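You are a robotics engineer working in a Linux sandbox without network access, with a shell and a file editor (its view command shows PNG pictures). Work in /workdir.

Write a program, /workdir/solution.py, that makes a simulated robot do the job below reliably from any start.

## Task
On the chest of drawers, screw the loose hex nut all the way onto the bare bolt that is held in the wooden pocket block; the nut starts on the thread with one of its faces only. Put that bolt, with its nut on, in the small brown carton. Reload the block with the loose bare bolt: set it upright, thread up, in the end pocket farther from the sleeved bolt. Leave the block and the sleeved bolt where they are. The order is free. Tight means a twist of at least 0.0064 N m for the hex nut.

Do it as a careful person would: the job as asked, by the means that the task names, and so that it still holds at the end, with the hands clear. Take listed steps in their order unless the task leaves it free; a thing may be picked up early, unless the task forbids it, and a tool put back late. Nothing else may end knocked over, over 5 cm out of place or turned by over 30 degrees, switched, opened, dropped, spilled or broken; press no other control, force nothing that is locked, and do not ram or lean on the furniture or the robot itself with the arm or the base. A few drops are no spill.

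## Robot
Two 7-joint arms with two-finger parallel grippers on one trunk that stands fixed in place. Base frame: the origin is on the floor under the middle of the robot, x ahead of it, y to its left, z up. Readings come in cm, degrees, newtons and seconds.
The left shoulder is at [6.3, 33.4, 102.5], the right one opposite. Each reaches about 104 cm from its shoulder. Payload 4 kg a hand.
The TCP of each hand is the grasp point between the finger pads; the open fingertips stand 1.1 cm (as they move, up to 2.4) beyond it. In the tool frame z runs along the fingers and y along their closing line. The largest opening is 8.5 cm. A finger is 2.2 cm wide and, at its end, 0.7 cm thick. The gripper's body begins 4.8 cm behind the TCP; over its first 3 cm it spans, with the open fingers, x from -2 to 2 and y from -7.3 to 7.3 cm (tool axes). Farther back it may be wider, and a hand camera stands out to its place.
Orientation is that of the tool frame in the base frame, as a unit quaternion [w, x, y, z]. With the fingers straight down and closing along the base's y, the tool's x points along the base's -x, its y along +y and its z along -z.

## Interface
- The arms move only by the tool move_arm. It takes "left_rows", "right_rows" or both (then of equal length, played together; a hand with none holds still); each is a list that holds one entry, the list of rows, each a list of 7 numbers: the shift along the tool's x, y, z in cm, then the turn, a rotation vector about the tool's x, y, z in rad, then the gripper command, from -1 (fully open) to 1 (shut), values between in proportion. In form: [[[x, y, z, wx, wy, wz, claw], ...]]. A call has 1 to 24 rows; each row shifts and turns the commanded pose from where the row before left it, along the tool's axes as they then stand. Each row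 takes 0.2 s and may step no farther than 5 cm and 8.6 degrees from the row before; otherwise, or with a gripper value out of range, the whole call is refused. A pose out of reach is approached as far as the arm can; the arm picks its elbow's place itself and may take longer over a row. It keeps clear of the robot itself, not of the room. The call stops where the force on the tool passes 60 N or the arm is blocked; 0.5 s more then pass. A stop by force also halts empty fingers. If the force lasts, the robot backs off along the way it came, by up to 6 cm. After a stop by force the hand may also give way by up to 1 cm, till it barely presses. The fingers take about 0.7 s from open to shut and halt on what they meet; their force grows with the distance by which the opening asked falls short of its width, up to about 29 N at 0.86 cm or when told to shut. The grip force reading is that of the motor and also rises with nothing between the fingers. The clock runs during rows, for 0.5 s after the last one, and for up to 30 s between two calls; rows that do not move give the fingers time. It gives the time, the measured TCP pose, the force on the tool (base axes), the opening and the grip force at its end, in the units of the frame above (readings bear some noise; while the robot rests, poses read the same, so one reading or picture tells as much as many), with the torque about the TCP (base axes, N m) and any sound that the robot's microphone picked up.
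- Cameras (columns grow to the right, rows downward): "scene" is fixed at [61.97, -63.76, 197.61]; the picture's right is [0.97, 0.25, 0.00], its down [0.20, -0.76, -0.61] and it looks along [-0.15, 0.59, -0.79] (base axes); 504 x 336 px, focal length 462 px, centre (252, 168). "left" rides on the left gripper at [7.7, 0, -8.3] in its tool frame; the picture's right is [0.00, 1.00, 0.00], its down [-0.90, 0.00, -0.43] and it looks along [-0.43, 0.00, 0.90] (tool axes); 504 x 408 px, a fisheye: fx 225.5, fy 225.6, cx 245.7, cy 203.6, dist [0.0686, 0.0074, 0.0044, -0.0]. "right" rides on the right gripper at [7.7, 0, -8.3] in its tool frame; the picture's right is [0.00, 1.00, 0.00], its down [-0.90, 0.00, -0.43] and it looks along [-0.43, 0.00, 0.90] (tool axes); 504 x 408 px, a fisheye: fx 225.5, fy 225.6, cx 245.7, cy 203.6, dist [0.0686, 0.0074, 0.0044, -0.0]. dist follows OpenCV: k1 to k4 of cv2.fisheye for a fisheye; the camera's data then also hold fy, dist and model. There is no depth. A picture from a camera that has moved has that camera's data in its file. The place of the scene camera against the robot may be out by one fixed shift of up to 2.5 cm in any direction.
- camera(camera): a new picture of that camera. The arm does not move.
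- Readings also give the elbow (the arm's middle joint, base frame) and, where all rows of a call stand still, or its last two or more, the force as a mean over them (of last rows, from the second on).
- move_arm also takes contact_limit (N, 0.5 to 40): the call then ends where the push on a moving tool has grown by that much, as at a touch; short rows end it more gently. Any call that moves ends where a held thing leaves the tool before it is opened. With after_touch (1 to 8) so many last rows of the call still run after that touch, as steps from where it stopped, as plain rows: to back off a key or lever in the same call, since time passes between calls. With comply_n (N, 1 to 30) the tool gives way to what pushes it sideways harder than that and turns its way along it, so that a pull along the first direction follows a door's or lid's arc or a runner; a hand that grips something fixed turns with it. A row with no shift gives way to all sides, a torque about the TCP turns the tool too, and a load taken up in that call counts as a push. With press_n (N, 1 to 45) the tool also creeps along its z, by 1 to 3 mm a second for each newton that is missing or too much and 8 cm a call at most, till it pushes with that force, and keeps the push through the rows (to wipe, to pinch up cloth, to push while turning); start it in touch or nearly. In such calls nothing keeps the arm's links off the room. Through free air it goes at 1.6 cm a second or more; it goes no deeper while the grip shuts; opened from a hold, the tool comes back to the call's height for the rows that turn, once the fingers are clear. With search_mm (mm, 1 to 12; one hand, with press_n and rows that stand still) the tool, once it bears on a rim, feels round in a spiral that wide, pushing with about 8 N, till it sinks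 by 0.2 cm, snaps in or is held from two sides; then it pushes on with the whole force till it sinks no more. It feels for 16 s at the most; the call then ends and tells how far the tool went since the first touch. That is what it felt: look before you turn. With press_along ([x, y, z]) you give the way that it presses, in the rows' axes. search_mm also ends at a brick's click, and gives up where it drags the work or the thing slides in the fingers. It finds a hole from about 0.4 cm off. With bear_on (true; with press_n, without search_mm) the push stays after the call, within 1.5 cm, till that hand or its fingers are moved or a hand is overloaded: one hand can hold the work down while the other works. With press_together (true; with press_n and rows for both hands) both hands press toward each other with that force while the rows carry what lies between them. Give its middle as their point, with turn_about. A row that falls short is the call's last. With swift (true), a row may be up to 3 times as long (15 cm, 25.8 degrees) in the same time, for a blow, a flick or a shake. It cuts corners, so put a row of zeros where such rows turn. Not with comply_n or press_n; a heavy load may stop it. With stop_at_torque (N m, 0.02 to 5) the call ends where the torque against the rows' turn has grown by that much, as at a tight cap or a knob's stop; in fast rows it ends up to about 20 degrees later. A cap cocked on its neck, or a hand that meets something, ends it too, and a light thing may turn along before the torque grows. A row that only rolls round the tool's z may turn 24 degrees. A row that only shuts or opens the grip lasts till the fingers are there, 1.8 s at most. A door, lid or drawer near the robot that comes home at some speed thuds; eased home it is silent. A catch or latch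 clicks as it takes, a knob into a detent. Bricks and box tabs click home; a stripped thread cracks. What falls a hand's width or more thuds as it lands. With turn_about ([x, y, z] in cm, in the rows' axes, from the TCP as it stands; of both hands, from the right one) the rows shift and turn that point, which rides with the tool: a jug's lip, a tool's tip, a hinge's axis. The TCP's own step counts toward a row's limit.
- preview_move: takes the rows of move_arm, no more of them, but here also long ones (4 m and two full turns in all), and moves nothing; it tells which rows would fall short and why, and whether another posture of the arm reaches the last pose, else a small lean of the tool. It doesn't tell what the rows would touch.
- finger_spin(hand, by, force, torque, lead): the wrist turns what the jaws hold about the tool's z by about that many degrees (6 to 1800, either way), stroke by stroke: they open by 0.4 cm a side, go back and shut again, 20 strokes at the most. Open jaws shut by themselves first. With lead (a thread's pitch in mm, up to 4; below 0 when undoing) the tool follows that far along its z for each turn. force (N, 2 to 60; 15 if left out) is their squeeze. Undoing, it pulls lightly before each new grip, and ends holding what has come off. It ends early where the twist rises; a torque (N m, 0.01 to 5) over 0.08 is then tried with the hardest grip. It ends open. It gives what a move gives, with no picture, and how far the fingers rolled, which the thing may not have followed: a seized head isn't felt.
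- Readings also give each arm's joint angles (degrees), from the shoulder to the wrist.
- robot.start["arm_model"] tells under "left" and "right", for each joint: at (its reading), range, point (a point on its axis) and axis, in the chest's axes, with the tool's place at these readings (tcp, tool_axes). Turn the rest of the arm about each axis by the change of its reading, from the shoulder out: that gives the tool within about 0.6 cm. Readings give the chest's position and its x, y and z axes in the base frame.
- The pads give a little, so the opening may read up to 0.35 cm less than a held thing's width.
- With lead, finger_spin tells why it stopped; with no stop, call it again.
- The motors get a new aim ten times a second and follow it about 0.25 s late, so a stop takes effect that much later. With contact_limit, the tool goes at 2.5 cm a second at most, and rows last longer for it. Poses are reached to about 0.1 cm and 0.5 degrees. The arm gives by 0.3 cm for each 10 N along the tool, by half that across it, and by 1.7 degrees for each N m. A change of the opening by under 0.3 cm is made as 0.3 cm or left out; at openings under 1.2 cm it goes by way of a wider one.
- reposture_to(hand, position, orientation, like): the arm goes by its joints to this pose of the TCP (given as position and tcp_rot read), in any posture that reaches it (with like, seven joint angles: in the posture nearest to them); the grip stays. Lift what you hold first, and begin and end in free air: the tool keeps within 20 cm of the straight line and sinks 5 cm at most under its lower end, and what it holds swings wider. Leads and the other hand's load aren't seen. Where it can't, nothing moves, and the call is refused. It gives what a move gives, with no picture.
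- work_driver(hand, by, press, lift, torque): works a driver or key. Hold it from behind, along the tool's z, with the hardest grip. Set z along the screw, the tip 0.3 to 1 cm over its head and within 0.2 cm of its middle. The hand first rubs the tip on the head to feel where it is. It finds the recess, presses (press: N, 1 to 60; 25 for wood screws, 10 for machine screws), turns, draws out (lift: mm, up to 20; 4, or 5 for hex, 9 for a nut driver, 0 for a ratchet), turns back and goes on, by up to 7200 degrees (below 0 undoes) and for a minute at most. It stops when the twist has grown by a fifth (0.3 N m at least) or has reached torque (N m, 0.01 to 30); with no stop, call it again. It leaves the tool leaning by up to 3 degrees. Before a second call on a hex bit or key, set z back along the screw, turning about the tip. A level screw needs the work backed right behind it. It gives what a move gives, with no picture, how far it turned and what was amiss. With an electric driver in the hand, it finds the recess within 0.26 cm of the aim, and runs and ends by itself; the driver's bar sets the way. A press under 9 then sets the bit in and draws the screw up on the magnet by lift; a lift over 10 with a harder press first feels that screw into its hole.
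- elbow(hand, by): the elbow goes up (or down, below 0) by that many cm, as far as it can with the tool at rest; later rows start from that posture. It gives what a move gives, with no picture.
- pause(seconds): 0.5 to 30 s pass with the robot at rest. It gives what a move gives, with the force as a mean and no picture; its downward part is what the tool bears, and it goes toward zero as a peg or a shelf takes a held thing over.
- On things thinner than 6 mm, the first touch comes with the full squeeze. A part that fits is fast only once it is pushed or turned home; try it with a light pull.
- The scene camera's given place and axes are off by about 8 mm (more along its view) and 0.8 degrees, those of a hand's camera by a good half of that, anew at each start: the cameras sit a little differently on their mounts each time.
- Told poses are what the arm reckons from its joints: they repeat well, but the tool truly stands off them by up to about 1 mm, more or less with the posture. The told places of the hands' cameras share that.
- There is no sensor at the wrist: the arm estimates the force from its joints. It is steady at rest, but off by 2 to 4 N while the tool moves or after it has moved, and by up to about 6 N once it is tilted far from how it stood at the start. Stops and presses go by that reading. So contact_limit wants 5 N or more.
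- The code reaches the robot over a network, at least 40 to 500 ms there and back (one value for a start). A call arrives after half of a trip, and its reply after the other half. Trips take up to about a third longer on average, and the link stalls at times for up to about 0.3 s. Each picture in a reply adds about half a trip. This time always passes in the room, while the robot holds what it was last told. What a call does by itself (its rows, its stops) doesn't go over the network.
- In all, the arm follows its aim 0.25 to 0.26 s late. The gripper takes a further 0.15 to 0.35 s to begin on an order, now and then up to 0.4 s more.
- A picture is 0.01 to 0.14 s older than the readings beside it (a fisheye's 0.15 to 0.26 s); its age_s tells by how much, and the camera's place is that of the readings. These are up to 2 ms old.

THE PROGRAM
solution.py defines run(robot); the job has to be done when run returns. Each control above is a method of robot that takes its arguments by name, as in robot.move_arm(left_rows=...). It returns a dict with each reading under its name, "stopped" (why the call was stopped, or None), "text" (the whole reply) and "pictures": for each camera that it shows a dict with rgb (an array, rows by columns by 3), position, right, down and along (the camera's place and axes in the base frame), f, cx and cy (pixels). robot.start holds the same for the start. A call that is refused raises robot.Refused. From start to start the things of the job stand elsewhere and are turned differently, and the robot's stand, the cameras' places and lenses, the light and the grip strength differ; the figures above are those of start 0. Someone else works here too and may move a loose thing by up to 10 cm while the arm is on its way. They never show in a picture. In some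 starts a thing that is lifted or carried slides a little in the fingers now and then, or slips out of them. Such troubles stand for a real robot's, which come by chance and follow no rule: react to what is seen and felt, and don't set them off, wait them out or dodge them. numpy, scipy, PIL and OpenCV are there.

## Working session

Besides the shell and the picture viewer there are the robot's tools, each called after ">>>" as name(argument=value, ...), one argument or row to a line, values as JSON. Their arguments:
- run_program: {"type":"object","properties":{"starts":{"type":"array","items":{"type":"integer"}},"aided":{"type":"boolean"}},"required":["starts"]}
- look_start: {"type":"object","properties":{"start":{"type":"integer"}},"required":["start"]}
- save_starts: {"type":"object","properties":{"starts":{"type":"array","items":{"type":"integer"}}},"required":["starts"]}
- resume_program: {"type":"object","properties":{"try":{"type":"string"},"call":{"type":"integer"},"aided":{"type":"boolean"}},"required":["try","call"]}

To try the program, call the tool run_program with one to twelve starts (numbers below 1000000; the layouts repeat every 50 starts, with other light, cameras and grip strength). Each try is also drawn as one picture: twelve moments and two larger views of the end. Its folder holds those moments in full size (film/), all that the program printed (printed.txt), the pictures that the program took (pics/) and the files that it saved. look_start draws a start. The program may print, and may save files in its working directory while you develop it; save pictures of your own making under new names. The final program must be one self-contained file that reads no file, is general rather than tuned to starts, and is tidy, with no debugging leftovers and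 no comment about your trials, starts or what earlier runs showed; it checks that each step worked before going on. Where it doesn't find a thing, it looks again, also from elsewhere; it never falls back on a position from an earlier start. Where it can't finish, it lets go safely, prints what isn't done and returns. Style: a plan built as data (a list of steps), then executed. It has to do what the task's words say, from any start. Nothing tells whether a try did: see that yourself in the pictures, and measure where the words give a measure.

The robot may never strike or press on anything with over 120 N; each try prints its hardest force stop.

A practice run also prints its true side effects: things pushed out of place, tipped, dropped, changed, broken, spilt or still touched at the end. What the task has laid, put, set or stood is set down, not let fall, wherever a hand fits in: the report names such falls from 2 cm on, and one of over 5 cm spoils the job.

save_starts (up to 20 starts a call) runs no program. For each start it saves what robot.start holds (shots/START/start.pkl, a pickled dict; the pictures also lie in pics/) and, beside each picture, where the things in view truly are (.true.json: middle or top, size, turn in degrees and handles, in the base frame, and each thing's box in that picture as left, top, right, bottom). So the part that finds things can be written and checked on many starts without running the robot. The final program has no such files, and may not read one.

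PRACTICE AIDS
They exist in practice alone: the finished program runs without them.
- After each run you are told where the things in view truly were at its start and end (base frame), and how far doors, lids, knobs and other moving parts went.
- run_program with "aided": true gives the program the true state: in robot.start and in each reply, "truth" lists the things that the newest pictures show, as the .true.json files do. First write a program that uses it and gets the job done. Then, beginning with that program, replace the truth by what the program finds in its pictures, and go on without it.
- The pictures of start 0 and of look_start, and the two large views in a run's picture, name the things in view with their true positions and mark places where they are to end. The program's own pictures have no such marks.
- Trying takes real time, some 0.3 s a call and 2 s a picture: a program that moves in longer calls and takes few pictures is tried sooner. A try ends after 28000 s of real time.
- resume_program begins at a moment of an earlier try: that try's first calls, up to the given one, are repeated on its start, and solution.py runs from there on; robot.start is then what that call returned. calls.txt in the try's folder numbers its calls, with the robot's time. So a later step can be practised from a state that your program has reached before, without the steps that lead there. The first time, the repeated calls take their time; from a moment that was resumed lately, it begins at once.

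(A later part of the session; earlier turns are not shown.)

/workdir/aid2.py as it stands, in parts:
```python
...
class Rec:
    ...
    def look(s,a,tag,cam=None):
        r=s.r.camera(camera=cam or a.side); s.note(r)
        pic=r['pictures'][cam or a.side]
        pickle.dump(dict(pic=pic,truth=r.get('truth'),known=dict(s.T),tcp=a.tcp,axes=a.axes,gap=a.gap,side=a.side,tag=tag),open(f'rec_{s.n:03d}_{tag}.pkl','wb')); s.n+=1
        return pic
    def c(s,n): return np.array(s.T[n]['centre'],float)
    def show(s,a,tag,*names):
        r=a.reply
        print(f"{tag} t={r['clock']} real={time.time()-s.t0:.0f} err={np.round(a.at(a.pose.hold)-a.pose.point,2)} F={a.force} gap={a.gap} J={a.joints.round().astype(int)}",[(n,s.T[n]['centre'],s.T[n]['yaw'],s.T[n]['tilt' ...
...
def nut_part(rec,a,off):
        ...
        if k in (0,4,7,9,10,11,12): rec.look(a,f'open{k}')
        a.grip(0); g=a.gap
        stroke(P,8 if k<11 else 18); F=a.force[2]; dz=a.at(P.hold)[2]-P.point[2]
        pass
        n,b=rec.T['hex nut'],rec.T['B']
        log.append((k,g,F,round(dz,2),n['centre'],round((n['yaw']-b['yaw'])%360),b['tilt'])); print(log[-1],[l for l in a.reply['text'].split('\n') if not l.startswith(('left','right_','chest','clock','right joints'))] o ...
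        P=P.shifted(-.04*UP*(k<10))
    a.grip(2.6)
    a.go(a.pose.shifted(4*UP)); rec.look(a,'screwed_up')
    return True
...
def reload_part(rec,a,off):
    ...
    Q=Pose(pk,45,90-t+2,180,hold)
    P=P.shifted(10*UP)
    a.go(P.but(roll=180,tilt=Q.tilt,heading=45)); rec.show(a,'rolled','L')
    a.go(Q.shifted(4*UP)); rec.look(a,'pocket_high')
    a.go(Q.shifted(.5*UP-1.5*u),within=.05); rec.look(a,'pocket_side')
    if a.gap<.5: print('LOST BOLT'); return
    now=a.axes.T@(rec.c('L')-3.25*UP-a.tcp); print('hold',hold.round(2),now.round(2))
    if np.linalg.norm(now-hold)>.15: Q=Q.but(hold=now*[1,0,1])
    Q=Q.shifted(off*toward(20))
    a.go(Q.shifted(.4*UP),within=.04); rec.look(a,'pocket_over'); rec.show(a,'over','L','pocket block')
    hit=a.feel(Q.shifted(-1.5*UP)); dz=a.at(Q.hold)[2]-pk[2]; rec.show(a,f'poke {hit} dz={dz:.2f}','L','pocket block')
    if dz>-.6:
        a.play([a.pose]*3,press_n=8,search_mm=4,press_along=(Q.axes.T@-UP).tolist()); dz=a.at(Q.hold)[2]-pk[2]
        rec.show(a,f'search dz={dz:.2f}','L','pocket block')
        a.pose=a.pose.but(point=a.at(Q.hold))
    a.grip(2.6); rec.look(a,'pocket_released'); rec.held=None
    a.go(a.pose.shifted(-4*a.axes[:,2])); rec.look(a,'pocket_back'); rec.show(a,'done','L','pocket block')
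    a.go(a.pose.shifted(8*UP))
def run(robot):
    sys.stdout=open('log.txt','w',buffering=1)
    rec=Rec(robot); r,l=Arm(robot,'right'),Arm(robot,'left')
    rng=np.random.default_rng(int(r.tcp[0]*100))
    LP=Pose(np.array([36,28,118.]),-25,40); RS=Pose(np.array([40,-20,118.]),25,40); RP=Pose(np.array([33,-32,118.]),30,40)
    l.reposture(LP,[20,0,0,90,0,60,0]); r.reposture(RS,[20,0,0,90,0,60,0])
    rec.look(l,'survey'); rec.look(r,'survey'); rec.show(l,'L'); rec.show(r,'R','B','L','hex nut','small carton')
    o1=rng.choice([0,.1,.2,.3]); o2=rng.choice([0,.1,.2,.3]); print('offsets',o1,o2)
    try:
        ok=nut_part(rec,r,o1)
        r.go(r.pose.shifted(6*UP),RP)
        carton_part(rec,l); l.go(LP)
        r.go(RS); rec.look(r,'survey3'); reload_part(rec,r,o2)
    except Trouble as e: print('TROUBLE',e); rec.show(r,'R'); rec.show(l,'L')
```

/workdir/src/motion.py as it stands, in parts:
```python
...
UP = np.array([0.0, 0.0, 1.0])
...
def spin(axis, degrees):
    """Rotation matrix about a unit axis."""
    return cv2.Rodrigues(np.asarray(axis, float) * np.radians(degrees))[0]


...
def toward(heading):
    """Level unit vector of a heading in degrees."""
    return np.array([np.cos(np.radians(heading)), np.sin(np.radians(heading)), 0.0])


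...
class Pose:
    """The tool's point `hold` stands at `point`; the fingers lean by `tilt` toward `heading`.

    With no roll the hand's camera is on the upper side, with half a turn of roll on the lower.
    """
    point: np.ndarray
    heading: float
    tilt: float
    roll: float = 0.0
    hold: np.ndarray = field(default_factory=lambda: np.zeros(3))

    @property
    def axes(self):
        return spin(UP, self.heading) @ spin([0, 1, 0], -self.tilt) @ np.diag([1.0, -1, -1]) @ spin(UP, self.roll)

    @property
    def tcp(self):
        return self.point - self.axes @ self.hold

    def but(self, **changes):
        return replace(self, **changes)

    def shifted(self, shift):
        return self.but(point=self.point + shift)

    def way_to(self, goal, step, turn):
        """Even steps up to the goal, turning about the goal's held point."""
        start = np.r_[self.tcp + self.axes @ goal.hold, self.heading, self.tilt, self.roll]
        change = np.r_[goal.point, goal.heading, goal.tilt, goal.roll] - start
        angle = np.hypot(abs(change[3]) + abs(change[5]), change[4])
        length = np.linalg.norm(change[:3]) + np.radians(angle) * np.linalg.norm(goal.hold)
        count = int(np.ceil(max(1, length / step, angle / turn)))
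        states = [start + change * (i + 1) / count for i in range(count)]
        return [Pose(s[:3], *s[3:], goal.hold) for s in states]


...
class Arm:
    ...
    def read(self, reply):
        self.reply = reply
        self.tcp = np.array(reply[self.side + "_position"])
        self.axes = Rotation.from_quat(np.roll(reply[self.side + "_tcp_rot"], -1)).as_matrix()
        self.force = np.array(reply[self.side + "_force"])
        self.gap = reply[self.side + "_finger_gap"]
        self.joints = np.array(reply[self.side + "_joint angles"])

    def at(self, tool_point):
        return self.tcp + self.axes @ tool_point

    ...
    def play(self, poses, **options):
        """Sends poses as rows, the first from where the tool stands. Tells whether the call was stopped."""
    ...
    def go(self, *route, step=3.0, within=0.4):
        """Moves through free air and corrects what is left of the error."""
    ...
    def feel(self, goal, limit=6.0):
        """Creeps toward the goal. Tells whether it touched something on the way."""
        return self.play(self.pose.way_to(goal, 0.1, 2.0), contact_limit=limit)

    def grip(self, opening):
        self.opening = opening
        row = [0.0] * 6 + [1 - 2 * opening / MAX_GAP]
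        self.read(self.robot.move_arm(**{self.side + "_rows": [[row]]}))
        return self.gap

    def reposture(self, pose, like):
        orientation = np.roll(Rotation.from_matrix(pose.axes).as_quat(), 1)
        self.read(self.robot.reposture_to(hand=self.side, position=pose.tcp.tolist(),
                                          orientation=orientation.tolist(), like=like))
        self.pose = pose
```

```bash
cd /workdir; for s in 1 15 18; do echo "== $s"; grep -E "offsets|^hold|^gripped|^rolled|^over t|^poke|^search|^done|TROUBLE|LOST|NOT|^on bolt|^first|^lean|^touch" runs/014_start$s/log.txt | sed 's/real=[0-9]* //' | cut -c1-330; done
```

```text
== 1
offsets 0.3 0.0
touch True z=94.99 t=25.3 err=[0. 0. 0.] F=[1.5 0.3 1.7] gap=2.6 J=[ 15  32 -13  86  -6  35  25] [] ['stopped in row 10 (right hand): the force on the tool changed by as much as was asked; the']
hold [-0.65  0.    2.38] [-0.73  0.06  2.32]
on bolt True dz=-0.00 t=49.4 err=[0. 0. 0.] F=[1.4 0.4 0.8] gap=1.36 J=[ -9  29 -22  77 -17  62  66] [] ['stopped in row 12 (right hand): the force on the tool changed by as much as was asked; the']
first t=53.7 err=[ 0.04 -0.15 -0.02] F=[-0.1  1.1  8.9] gap=1.36 J=[ 48  35  26  66  15  75 -81] [('hex nut', [61.2, -14.4, 103.0], -51.0, 0), ('B', [61.0, -14.2, 99.5], 133.0, 6)] 
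lean t=57.4 err=[0.05 0.01 0.04] F=[ 0.3 -0.2  0.2] gap=1.36 J=[ 56  36  30  69  22  74 -88] [('hex nut', [60.6, -13.4, 103.5], -50.0, 11), ('B', [60.9, -13.9, 100.1], 133.0, 11)] 
gripped t=136.6 err=[-0.01 -0.01  0.03] F=[1.7 0.5 0.7] gap=0.77 J=[111 -44 101 125  27   9  28] [('L', [55.4, -23.6, 95.5], -45.0, 92)] 
rolled t=145.0 err=[0.02 0.02 0.02] F=[1.1 0.2 0.2] gap=0.77 J=[ 117  -12  125  112  -38   42 -100] [('L', [55.4, -23.6, 105.4], -45.0, 92)] 
hold [1.56 0.   4.8 ] [ 1.62 -0.06  4.78]
over t=154.6 err=[ 0.    0.01 -0.01] F=[ 1.2  0.6 -0.1] gap=0.77 J=[ 146  -23  134  107  -23   25 -123] [('L', [61.2, -14.5, 101.0], 90.0, 1), ('pocket block', [52.3, -5.6, 96.2], 135.0, 0)] 
poke True dz=0.02 t=157.4 err=[0. 0. 0.] F=[1.3 0.8 0.3] gap=0.77 J=[ 146  -23  133  107  -22   24 -122] [('L', [61.2, -14.5, 101.0], 90.0, 1), ('pocket block', [52.3, -5.6, 96.2], 135.0, 0)] ['stopped in row 10 (right hand): the force on the tool changed by as much as was asked; the']
search dz=-0.57 t=172.6 err=[0. 0. 0.] F=[ 1.3 -0.1  0.5] gap=0.77 J=[ 147  -22  134  110  -22   20 -125] [('L', [61.2, -14.5, 101.0], 90.0, 1), ('pocket block', [52.3, -5.6, 96.2], 135.0, 0)] ['the right tool went since the first touch: [-0.26, 0.04, -0.57]', 'stopped in row 3 (right hand): it sank and bears again, or is held f
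done t=175.5 err=[-0.06  0.05 -0.01] F=[1.  0.3 0.6] gap=2.64 J=[ 138  -19  128  108  -24   29 -121] [('L', [71.8, -18.7, 95.5], -17.0, 92), ('pocket block', [52.1, -5.8, 96.2], 134.0, 0)] 
== 15
offsets 0.2 0.2
touch True z=95.01 t=27.1 err=[0. 0. 0.] F=[ 0.  -1.4  1. ] gap=2.55 J=[ 26  42 -12  66   2  43  11] [] ['stopped in row 10 (right hand): the force on the tool changed by as much as was asked; the']
hold [-0.79  0.    2.34] [-0.86 -0.02  2.3 ]
on bolt True dz=-0.07 t=52.9 err=[0. 0. 0.] F=[ 1.7 -1.2  0.9] gap=1.37 J=[  2  40 -28  58  -8  68  58] [] ['stopped in row 12 (right hand): the force on the tool changed by as much as was asked; the']
first t=57.3 err=[-0.02 -0.04 -0.08] F=[-1.8  0.4 11.1] gap=1.37 J=[ 50  46  27  45  10  84 -76] [('hex nut', [64.6, -3.7, 102.9], -43.0, 1), ('B', [64.6, -3.8, 99.4], 137.0, 1)] 
lean t=61.3 err=[-0.03  0.01  0.  ] F=[0.4 1.4 0.4] gap=1.37 J=[ 57  47  31  50  16  80 -81] [('hex nut', [63.8, -3.0, 103.4], -43.0, 11), ('B', [64.3, -3.4, 100.0], 138.0, 11)] 
gripped t=140.3 err=[-0.02 -0.05  0.05] F=[ 1.5 -1.8 -1.1] gap=0.76 J=[136 -35 117 121  34   0   8] [('L', [59.0, -13.0, 95.5], -45.0, 92)] 
rolled t=149.1 err=[ 0.03 -0.01 -0.01] F=[ 1.3 -0.8 -0.5] gap=0.76 J=[ 147  -14  137  107  -30   32 -120] [('L', [59.0, -13.0, 105.4], -44.0, 92)] 
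hold [1.57 0.   4.83] [1.54 0.04 4.81]
over t=164.1 err=[0.   0.05 0.  ] F=[ 0.8 -1.7 -1.8] gap=0.76 J=[ 172  -27  146   96   -8   24 -146] [('L', [65.0, -3.7, 101.1], 89.0, 1), ('pocket block', [55.9, 5.0, 96.2], 135.0, 0)] 
poke True dz=-0.04 t=167.1 err=[0. 0. 0.] F=[ 0.7 -1.5  0.5] gap=0.76 J=[ 170  -28  144   97   -9   22 -144] [('L', [65.0, -3.7, 101.1], 89.0, 1), ('pocket block', [55.9, 5.0, 96.2], 135.0, 0)] ['stopped in row 9 (right hand): the force on the tool changed by as much as was asked; the ']
search dz=-0.46 t=184.4 err=[-0.16 -0.2  -0.42] F=[-2.2 -2.3  8. ] gap=0.76 J=[ 167  -29  142   97   -8   22 -141] [('L', [65.0, -3.7, 101.1], 89.0, 1), ('pocket block', [55.9, 5.0, 96.2], 135.0, 0)] ['the right tool went since the first touch: [-0.12, -0.27, -0.43]']
done t=189.2 err=[-0.03  0.   -0.04] F=[ 1.8 -1.9  0.2] gap=2.55 J=[ 164  -24  141   98  -10   26 -143] [('L', [62.8, -5.8, 97.8], -101.0, 93), ('pocket block', [55.9, 5.0, 96.2], 135.0, 0)] 
== 18
offsets 0.0 0.0
touch True z=94.98 t=26.1 err=[0. 0. 0.] F=[-0.1 -3.   1. ] gap=2.56 J=[ 16  34  -3  82 -18  39  38] [] ['stopped in row 10 (right hand): the force on the tool changed by as much as was asked; the']
hold [-0.7  0.   2.3] [-0.79 -0.03  2.27]
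on bolt True dz=-0.11 t=42.2 err=[0. 0. 0.] F=[-1.2 -1.9  0.8] gap=1.36 J=[ -5  31  -9  72 -24  65  70] [] ['stopped in row 12 (right hand): the force on the tool changed by as much as was asked; the']
first t=46.5 err=[-0.03 -0.04 -0.02] F=[ 0.6 -3.5  9.2] gap=1.36 J=[ 48  41  41  60   3  76 -73] [('hex nut', [64.7, -18.0, 102.9], -55.0, 1), ('B', [64.7, -18.0, 99.4], 135.0, 0)] 
lean t=49.9 err=[-0.07  0.04  0.05] F=[ 0.9 -4.1  0.9] gap=1.36 J=[ 56  42  45  64  10  74 -79] [('hex nut', [64.0, -17.0, 103.4], -55.0, 10), ('B', [64.4, -17.5, 100.0], 133.0, 10)] 
gripped t=129.0 err=[ 0.01 -0.05  0.04] F=[-0.3 -1.2  0.7] gap=0.76 J=[110 -52  98 117  40  19  22] [('L', [59.0, -27.2, 95.5], -45.0, 92)] 
rolled t=137.2 err=[ 0.06  0.04 -0.15] F=[ 0.1 -2.3 -0.4] gap=0.76 J=[ 120  -19  127  105  -28   42 -106] [('L', [59.0, -27.2, 105.5], -44.0, 92)] 
hold [1.56 0.   4.82] [ 1.53 -0.01  4.8 ]
over t=145.1 err=[0.02 0.02 0.02] F=[ 1.4 -3.4 -0.6] gap=0.76 J=[ 144  -27  135  100  -19   29 -121] [('L', [64.8, -18.0, 101.1], 85.0, 1), ('pocket block', [55.9, -9.2, 96.2], 135.0, 0)] 
poke True dz=-0.00 t=147.4 err=[0. 0. 0.] F=[ 1.3 -2.5 -0.4] gap=0.76 J=[ 144  -28  135  101  -19   29 -121] [('L', [64.8, -18.0, 101.1], 85.0, 1), ('pocket block', [55.9, -9.2, 96.2], 135.0, 0)] ['stopped in row 8 (right hand): the force on the tool changed by as much as was asked; the ']
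search dz=-0.87 t=164.7 err=[ 0.33  0.36 -0.87] F=[1.1 0.9 7.7] gap=0.76 J=[ 145  -28  135  103  -18   24 -123] [('L', [64.8, -18.0, 101.1], 85.0, 1), ('pocket block', [55.9, -9.2, 96.2], 135.0, 0)] ['the right tool went since the first touch: [0.19, 0.35, -0.86]']
done t=168.7 err=[-0.02 -0.05 -0.04] F=[ 0.5 -2.8 -0.2] gap=2.64 J=[ 138  -24  131  102  -20   32 -120] [('L', [66.3, -16.4, 97.8], -46.0, 90), ('pocket block', [55.8, -9.5, 96.2], 134.0, 0)] 
```

```bash
cd /workdir; for s in 27 42; do echo "== $s"; sed 's/real=[0-9]* //' runs/014_start$s/log.txt | sed -n '3,26p' | cut -c1-230; done; for s in 24 30 21 27; do echo "== $s"; grep -E "offsets|^poke|^search|TROUBLE|LOST|NOT" runs/014_start$s/log.txt | sed 's/real=[0-9]* //' | cut -c1-300; done
```

```text
== 27
offsets 0.3 0.1
touch True z=95.03 t=25.9 err=[0. 0. 0.] F=[ 0.7  0.6 -0.3] gap=2.6 J=[ 22  29 -10  90  -6  32  19] [] ['stopped in row 10 (right hand): the force on the tool changed by as much as was asked; the']
   * hex nut [59.4, 1.4, 95.3] 45.0 0 -> [59.3, 1.5, 105.3] 45.0 1
lifted t=32.8 err=[-0.06  0.08  0.01] F=[-0.3  1.3 -0.4] gap=1.36 J=[23 24 -9 78 -5 49 17] [('hex nut', [59.3, 1.5, 105.3], 45.0, 1)] 
   * hex nut [59.3, 1.5, 105.3] 45.0 1 -> [54.8, -13.7, 106.0] 45.0 1
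   * hex nut [54.8, -13.7, 106.0] 45.0 1 -> [56.8, -13.2, 104.1] 74.0 0
hold [-0.73  0.    2.36] [-0.62 -0.07  2.29]
   * hex nut [56.8, -13.2, 104.1] 74.0 0 -> [57.5, -10.5, 103.7] 74.0 0
on bolt True dz=-0.04 t=47.6 err=[0. 0. 0.] F=[-0.3  0.5 -0.4] gap=1.36 J=[ -3  25 -18  82 -22  60  70] [] ['stopped in row 12 (right hand): the force on the tool changed by as much as was asked; the']
set t=47.6 err=[0.02 0.06 0.  ] F=[-0.3  0.5 -0.4] gap=1.36 J=[ -3  25 -18  82 -22  60  70] [('hex nut', [57.5, -10.5, 103.7], 74.0, 0), ('B', [57.6, -10.9, 99.4], 135.0, 0)] ['stopped in row 12 (right hand): the force on the tool
   * hex nut [57.5, -10.5, 103.7] 74.0 0 -> [57.5, -10.7, 103.0] -46.0 1
first t=51.8 err=[ 0.03 -0.19  0.05] F=[0.  0.5 9.9] gap=1.36 J=[ 54  32  26  71  17  74 -83] [('hex nut', [57.5, -10.7, 103.0], -46.0, 1), ('B', [57.3, -11.0, 99.5], 133.0, 6)] 
   * hex nut [57.5, -10.7, 103.0] -46.0 1 -> [56.8, -9.8, 103.4] -46.0 9
lean t=55.5 err=[ 0.07 -0.03 -0.  ] F=[ 0.9 -0.1  0. ] gap=1.36 J=[ 62  34  29  74  24  73 -90] [('hex nut', [56.8, -9.8, 103.4], -46.0, 9), ('B', [57.6, -11.0, 99.4], 133.0, 0)] 
NOT ENGAGED 0.3
   * hex nut [56.8, -9.8, 103.4] -46.0 9 -> [54.9, -10.2, 98.1] 63.0 90
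(0, 0.76, np.float64(7.6), np.float64(-0.12), [54.9, -10.2, 98.1], 290, 0) 
   * B [57.6, -10.9, 99.4] 31.0 0 -> [57.6, -10.9, 108.5] 32.0 0
lifted t=96.6 err=[ 0.    0.06 -0.01] F=[ 0.8  0.6 -0.6] gap=0.76 J=[ -94  -33 -130   90   25   23  -61] [('B', [57.6, -10.9, 108.5], 32.0, 0)] 
[(-1, 23.0, 180), (-1, 23.0, -180)]
   * B [57.6, -10.9, 108.5] 32.0 0 -> [55.5, 11.7, 109.0] -76.0 82
over carton t=104.5 err=[ 0.05 -0.02 -0.03] F=[-0.9 -0.2  0.7] gap=0.76 J=[-126  -22 -148   77    8   68  130] [('B', [55.5, 11.7, 109.0], -76.0, 82), ('small carton', [55.5, 11.8, 97.5], -157.0, 0)] 
   * B [55.5, 11.7, 109.0] -76.0 82 -> [55.4, 11.7, 103.0] -76.0 82
in carton t=108.7 err=[-0.02  0.01 -0.08] F=[1.2 0.3 2.1] gap=0.76 J=[-124  -27 -147   92    7   48  126] [('B', [55.4, 11.7, 103.0], -76.0, 82), ('small carton', [55.5, 11.8, 97.5], -157.0, 0)] 
== 42
offsets 0.0 0.0
touch True z=95.02 t=29.2 err=[0. 0. 0.] F=[-0.7  1.7 -0.3] gap=2.59 J=[ 22  44 -10  63  -3  45  19] [] ['stopped in row 10 (right hand): the force on the tool changed by as much as was asked; the']
   * hex nut [70.0, 4.9, 95.3] 45.0 0 -> [70.1, 4.9, 105.3] 45.0 1
lifted t=37.4 err=[ 0.04  0.04 -0.03] F=[ 0.6  2.9 -0.7] gap=1.37 J=[23 41 -9 49 -2 62 17] [('hex nut', [70.1, 4.9, 105.3], 45.0, 1)] 
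   * hex nut [70.1, 4.9, 105.3] 45.0 1 -> [65.4, -10.3, 106.0] 45.0 0
   * hex nut [65.4, -10.3, 106.0] 45.0 0 -> [67.5, -9.9, 104.0] 73.0 0
hold [-0.72  0.    2.35] [-0.72  0.09  2.32]
   * hex nut [67.5, -9.9, 104.0] 73.0 0 -> [68.2, -7.4, 103.6] 73.0 1
on bolt True dz=-0.07 t=54.5 err=[0. 0. 0.] F=[0.4 2.1 0.3] gap=1.37 J=[  0  42 -23  54 -10  70  59] [] ['stopped in row 11 (right hand): the force on the tool changed by as much as was asked; the']
set t=54.5 err=[0.04 0.03 0.  ] F=[0.4 2.1 0.3] gap=1.37 J=[  0  42 -23  54 -10  70  59] [('hex nut', [68.2, -7.4, 103.6], 73.0, 1), ('B', [68.2, -7.4, 99.4], 135.0, 0)] ['stopped in row 11 (right hand): the force on the tool chan
   * hex nut [68.2, -7.4, 103.6] 73.0 1 -> [68.3, -7.6, 102.9] -46.0 1
first t=59.0 err=[ 0.01 -0.07 -0.18] F=[-0.2  0.8  8.1] gap=1.4 J=[ 46  50  31  39   6  86 -74] [('hex nut', [68.3, -7.6, 102.9], -46.0, 1), ('B', [68.3, -7.5, 99.4], 135.0, 1)] 
   * B [68.3, -7.5, 99.4] 135.0 1 -> [67.9, -7.1, 100.2] 134.0 9
   * hex nut [68.3, -7.6, 102.9] -46.0 1 -> [67.5, -6.7, 103.6] -47.0 9
lean t=63.6 err=[ 0.07 -0.02  0.09] F=[ 0.2  1.5 -1.4] gap=1.37 J=[ 53  50  35  44  12  82 -79] [('hex nut', [67.5, -6.7, 103.6], -47.0, 9), ('B', [67.9, -7.1, 100.2], 134.0, 9)] 
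   * B [67.9, -7.1, 100.2] 134.0 9 -> [68.2, -7.4, 99.4] 134.0 0
   * hex nut [67.5, -6.7, 103.6] -47.0 9 -> [68.2, -7.4, 102.9] -47.0 0
(0, 1.37, np.float64(8.7), np.float64(-0.17), [68.2, -7.4, 102.9], 179, 0) 
TROUBLE the right arm fell 43.0 cm short
R t=94.4 err=[34.63 25.08 -4.68] F=[ 0.1  2.2 -1.1] gap=2.59 J=[ 37  58  30   3   3 112 -68] [] ['right hand out of reach, approached as far as the arm can: row 2 (row 2: joint 4 at its en']
L t=7.1 err=[0.02 0.01 0.02] F=[ 0.2 -1.9  0.6] gap=8.51 J=[ 15 -29  13 114 -10  57  26] [] 
== 24
offsets 0.1 0.2
poke True dz=-0.04 t=148.4 err=[0. 0. 0.] F=[ 2.5 -0.2  1.7] gap=0.75 J=[ 145  -24  132  106  -20   25 -124] [('L', [61.4, -14.3, 101.1], 90.0, 2), ('pocket block', [52.3, -5.6, 96.2], 135.0, 0)] ['stopped in row 9 (right hand): the force on the tool changed by as much as was asked; the ']
search dz=-1.48 t=164.8 err=[0. 0. 0.] F=[-0.2  0.9  1.5] gap=0.75 J=[ 143  -25  130  110  -20   20 -123] [('L', [61.4, -14.3, 101.1], 90.0, 2), ('pocket block', [52.3, -5.6, 96.2], 135.0, 0)] ['the right tool went since the first touch: [-0.45, -0.23, -1.44]', 'stopped in row 3 (right hand): it san
== 30
offsets 0.3 0.0
NOT ENGAGED 0.3
poke False dz=-1.11 t=160.6 err=[0.04 0.11 0.39] F=[0.1 0.7 4.8] gap=0.75 J=[ 144  -29  134  102  -19   26 -120] [('L', [64.8, -18.1, 101.0], 89.0, 0), ('pocket block', [55.9, -9.2, 96.2], 135.0, 0)] 
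== 21
offsets 0.0 0.2
poke True dz=0.06 t=183.7 err=[0. 0. 0.] F=[-1.4 -2.3 -1.9] gap=0.75 J=[ 170  -28  144   97   -7   22 -146] [('L', [64.8, -3.8, 101.1], 89.0, 1), ('pocket block', [55.8, 5.0, 96.2], 135.0, 0)] ['stopped in row 11 (right hand): the force on the tool changed by as much as was asked; the']
search dz=-0.56 t=194.8 err=[0. 0. 0.] F=[-0.3 -2.4 -3.4] gap=0.75 J=[ 170  -28  144   98   -6   22 -146] [('L', [64.8, -3.8, 101.1], 89.0, 1), ('pocket block', [55.8, 5.0, 96.2], 135.0, 0)] ['the right tool went since the first touch: [-0.58, 0.0, -0.59]', 'stopped in row 3 (right hand): it sank an
== 27
offsets 0.3 0.1
NOT ENGAGED 0.3
poke True dz=-0.03 t=158.4 err=[0. 0. 0.] F=[ 0.   1.8 -0.6] gap=0.76 J=[ 145  -20  127  112  -17   20 -132] [('L', [57.6, -10.9, 101.1], 91.0, 1), ('pocket block', [48.8, -2.1, 96.2], 135.0, 0)] ['stopped in row 8 (right hand): the force on the tool changed by as much as was asked; the ']
search dz=-1.35 t=168.6 err=[0. 0. 0.] F=[ 0.2  1.6 -0.1] gap=0.76 J=[ 143  -23  124  114  -16   16 -129] [('L', [57.6, -10.9, 101.1], 91.0, 1), ('pocket block', [48.8, -2.1, 96.2], 135.0, 0)] ['the right tool went since the first touch: [-0.23, -0.22, -1.34]', 'stopped in row 3 (right hand): it san
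```

```bash
cd /workdir && python3 - <<'E'
m=open('src/motion.py').read()
m=m.replace('''    return cv2.Rodrigues(np.asarray(axis, float) * np.radians(degrees))[0]''','''    return cv2.Rodrigues(np.asarray(axis, float) * np.radians(degrees))[0]''')
m=m.replace('''    hold: np.ndarray = field(default_factory=lambda: np.zeros(3))

    @property
    def axes(self):
        return spin(UP, self.heading) @ spin([0, 1, 0], -self.tilt) @ np.diag([1.0, -1, -1]) @ spin(UP, self.roll)
''','''    hold: np.ndarray = field(default_factory=lambda: np.zeros(3))
    lean: np.ndarray = field(default_factory=lambda: np.zeros(3))

    @property
    def axes(self):
        pointing = spin(UP, self.heading) @ spin([0, 1, 0], -self.tilt) @ np.diag([1.0, -1, -1])
        return spin(self.lean, 1) @ pointing @ spin(UP, self.roll)
''')
m=m.replace('''self.heading, self.tilt, self.roll]
        change = np.r_[goal.point, goal.heading, goal.tilt, goal.roll] - start
        angle = np.hypot(abs(change[3]) + abs(change[5]), change[4])''','''self.heading, self.tilt, self.roll, self.lean]
        change = np.r_[goal.point, goal.heading, goal.tilt, goal.roll, goal.lean] - start
        angle = np.hypot(abs(change[3]) + abs(change[5]), change[4]) + np.linalg.norm(change[6:])''')
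m=m.replace("Pose(s[:3], *s[3:], goal.hold)","Pose(s[:3], *s[3:6], goal.hold, s[6:])")
open('src/motion.py','w').write(m)
s=open('aid2.py').read()
a=s.index("    if dz>-.6:"); b=s.index("    a.grip(2.6); rec.look(a,'pocket_released')")
s=s[:a]+'''    if dz>-.6:
        d=toward(0 if off>.15 else 90); Q=Q.shifted(dz*UP)
        rim=Q.hold+Q.axes.T@(.6*d); ln=np.cross(UP,d)*25
        E=Q.but(hold=rim,lean=ln).shifted(.3*d)
        a.go(Q.shifted(.4*UP)); a.go(E.shifted(.3*UP),within=.05); rec.look(a,'lean_over')
        a.play(a.pose.way_to(E.shifted(-.15*UP),.15,5)+[E.shifted(-.15*UP)]); rec.show(a,'dipped')
        S=E.shifted(-.15*UP+.65*d)
        a.play(a.pose.way_to(S,.1,5)); rec.look(a,'lean_pushed'); rec.show(a,'pushed','L','pocket block')
        U=S.but(lean=np.zeros(3)).shifted(.08*d)
        a.play(a.pose.way_to(U,.1,3)); rec.look(a,'lean_up'); rec.show(a,'upright','L','pocket block')
        hit=a.feel(U.shifted(-1.4*UP)); dz=a.at(Q.hold)[2]-Q.point[2]; rec.look(a,'lean_in'); rec.show(a,f'leanpoke {hit} dz={dz:.2f}','L','pocket block')
'''+s[b:]
s=s.replace("Q=Q.shifted(off*toward(20))","Q=Q.shifted(off*toward(np.random.default_rng(int(off*1e4)).uniform(0,360)))")
s=s.replace("o1=rng.choice([0,.1,.2,.3]); o2=rng.choice([0,.1,.2,.3])","o1=rng.choice([0,.1]); o2=rng.uniform(.08,.24)")
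s=s.replace("rec.look(l,'survey'); rec.look(r,'survey');","rec.look(l,'survey'); rec.look(r,'survey'); rec.T.setdefault('hex nut',dict(centre=list(rec.c('pocket block')-5*toward(135)+10*toward(45)-.9*UP),yaw=45,tilt=0));")
s=s.replace("a.go(a.pose.shifted(4*UP)); rec.look(a,'screwed_up')","a.go(a.pose.shifted(-4*a.axes[:,2])); rec.look(a,'screwed_up')")
s=s.replace("r.go(r.pose.shifted(6*UP),RP)","r.go(r.pose.shifted(-5*r.axes[:,2]),RP)")
s=s.replace("r.go(RS); rec.look(r,'survey3')","r.reposture(RS,[20,0,0,90,0,60,0]); rec.look(r,'survey3')")
open('aid3.py','w').write(s); open('solution.py','w').write(s)
E
```

```text
(no output)
```

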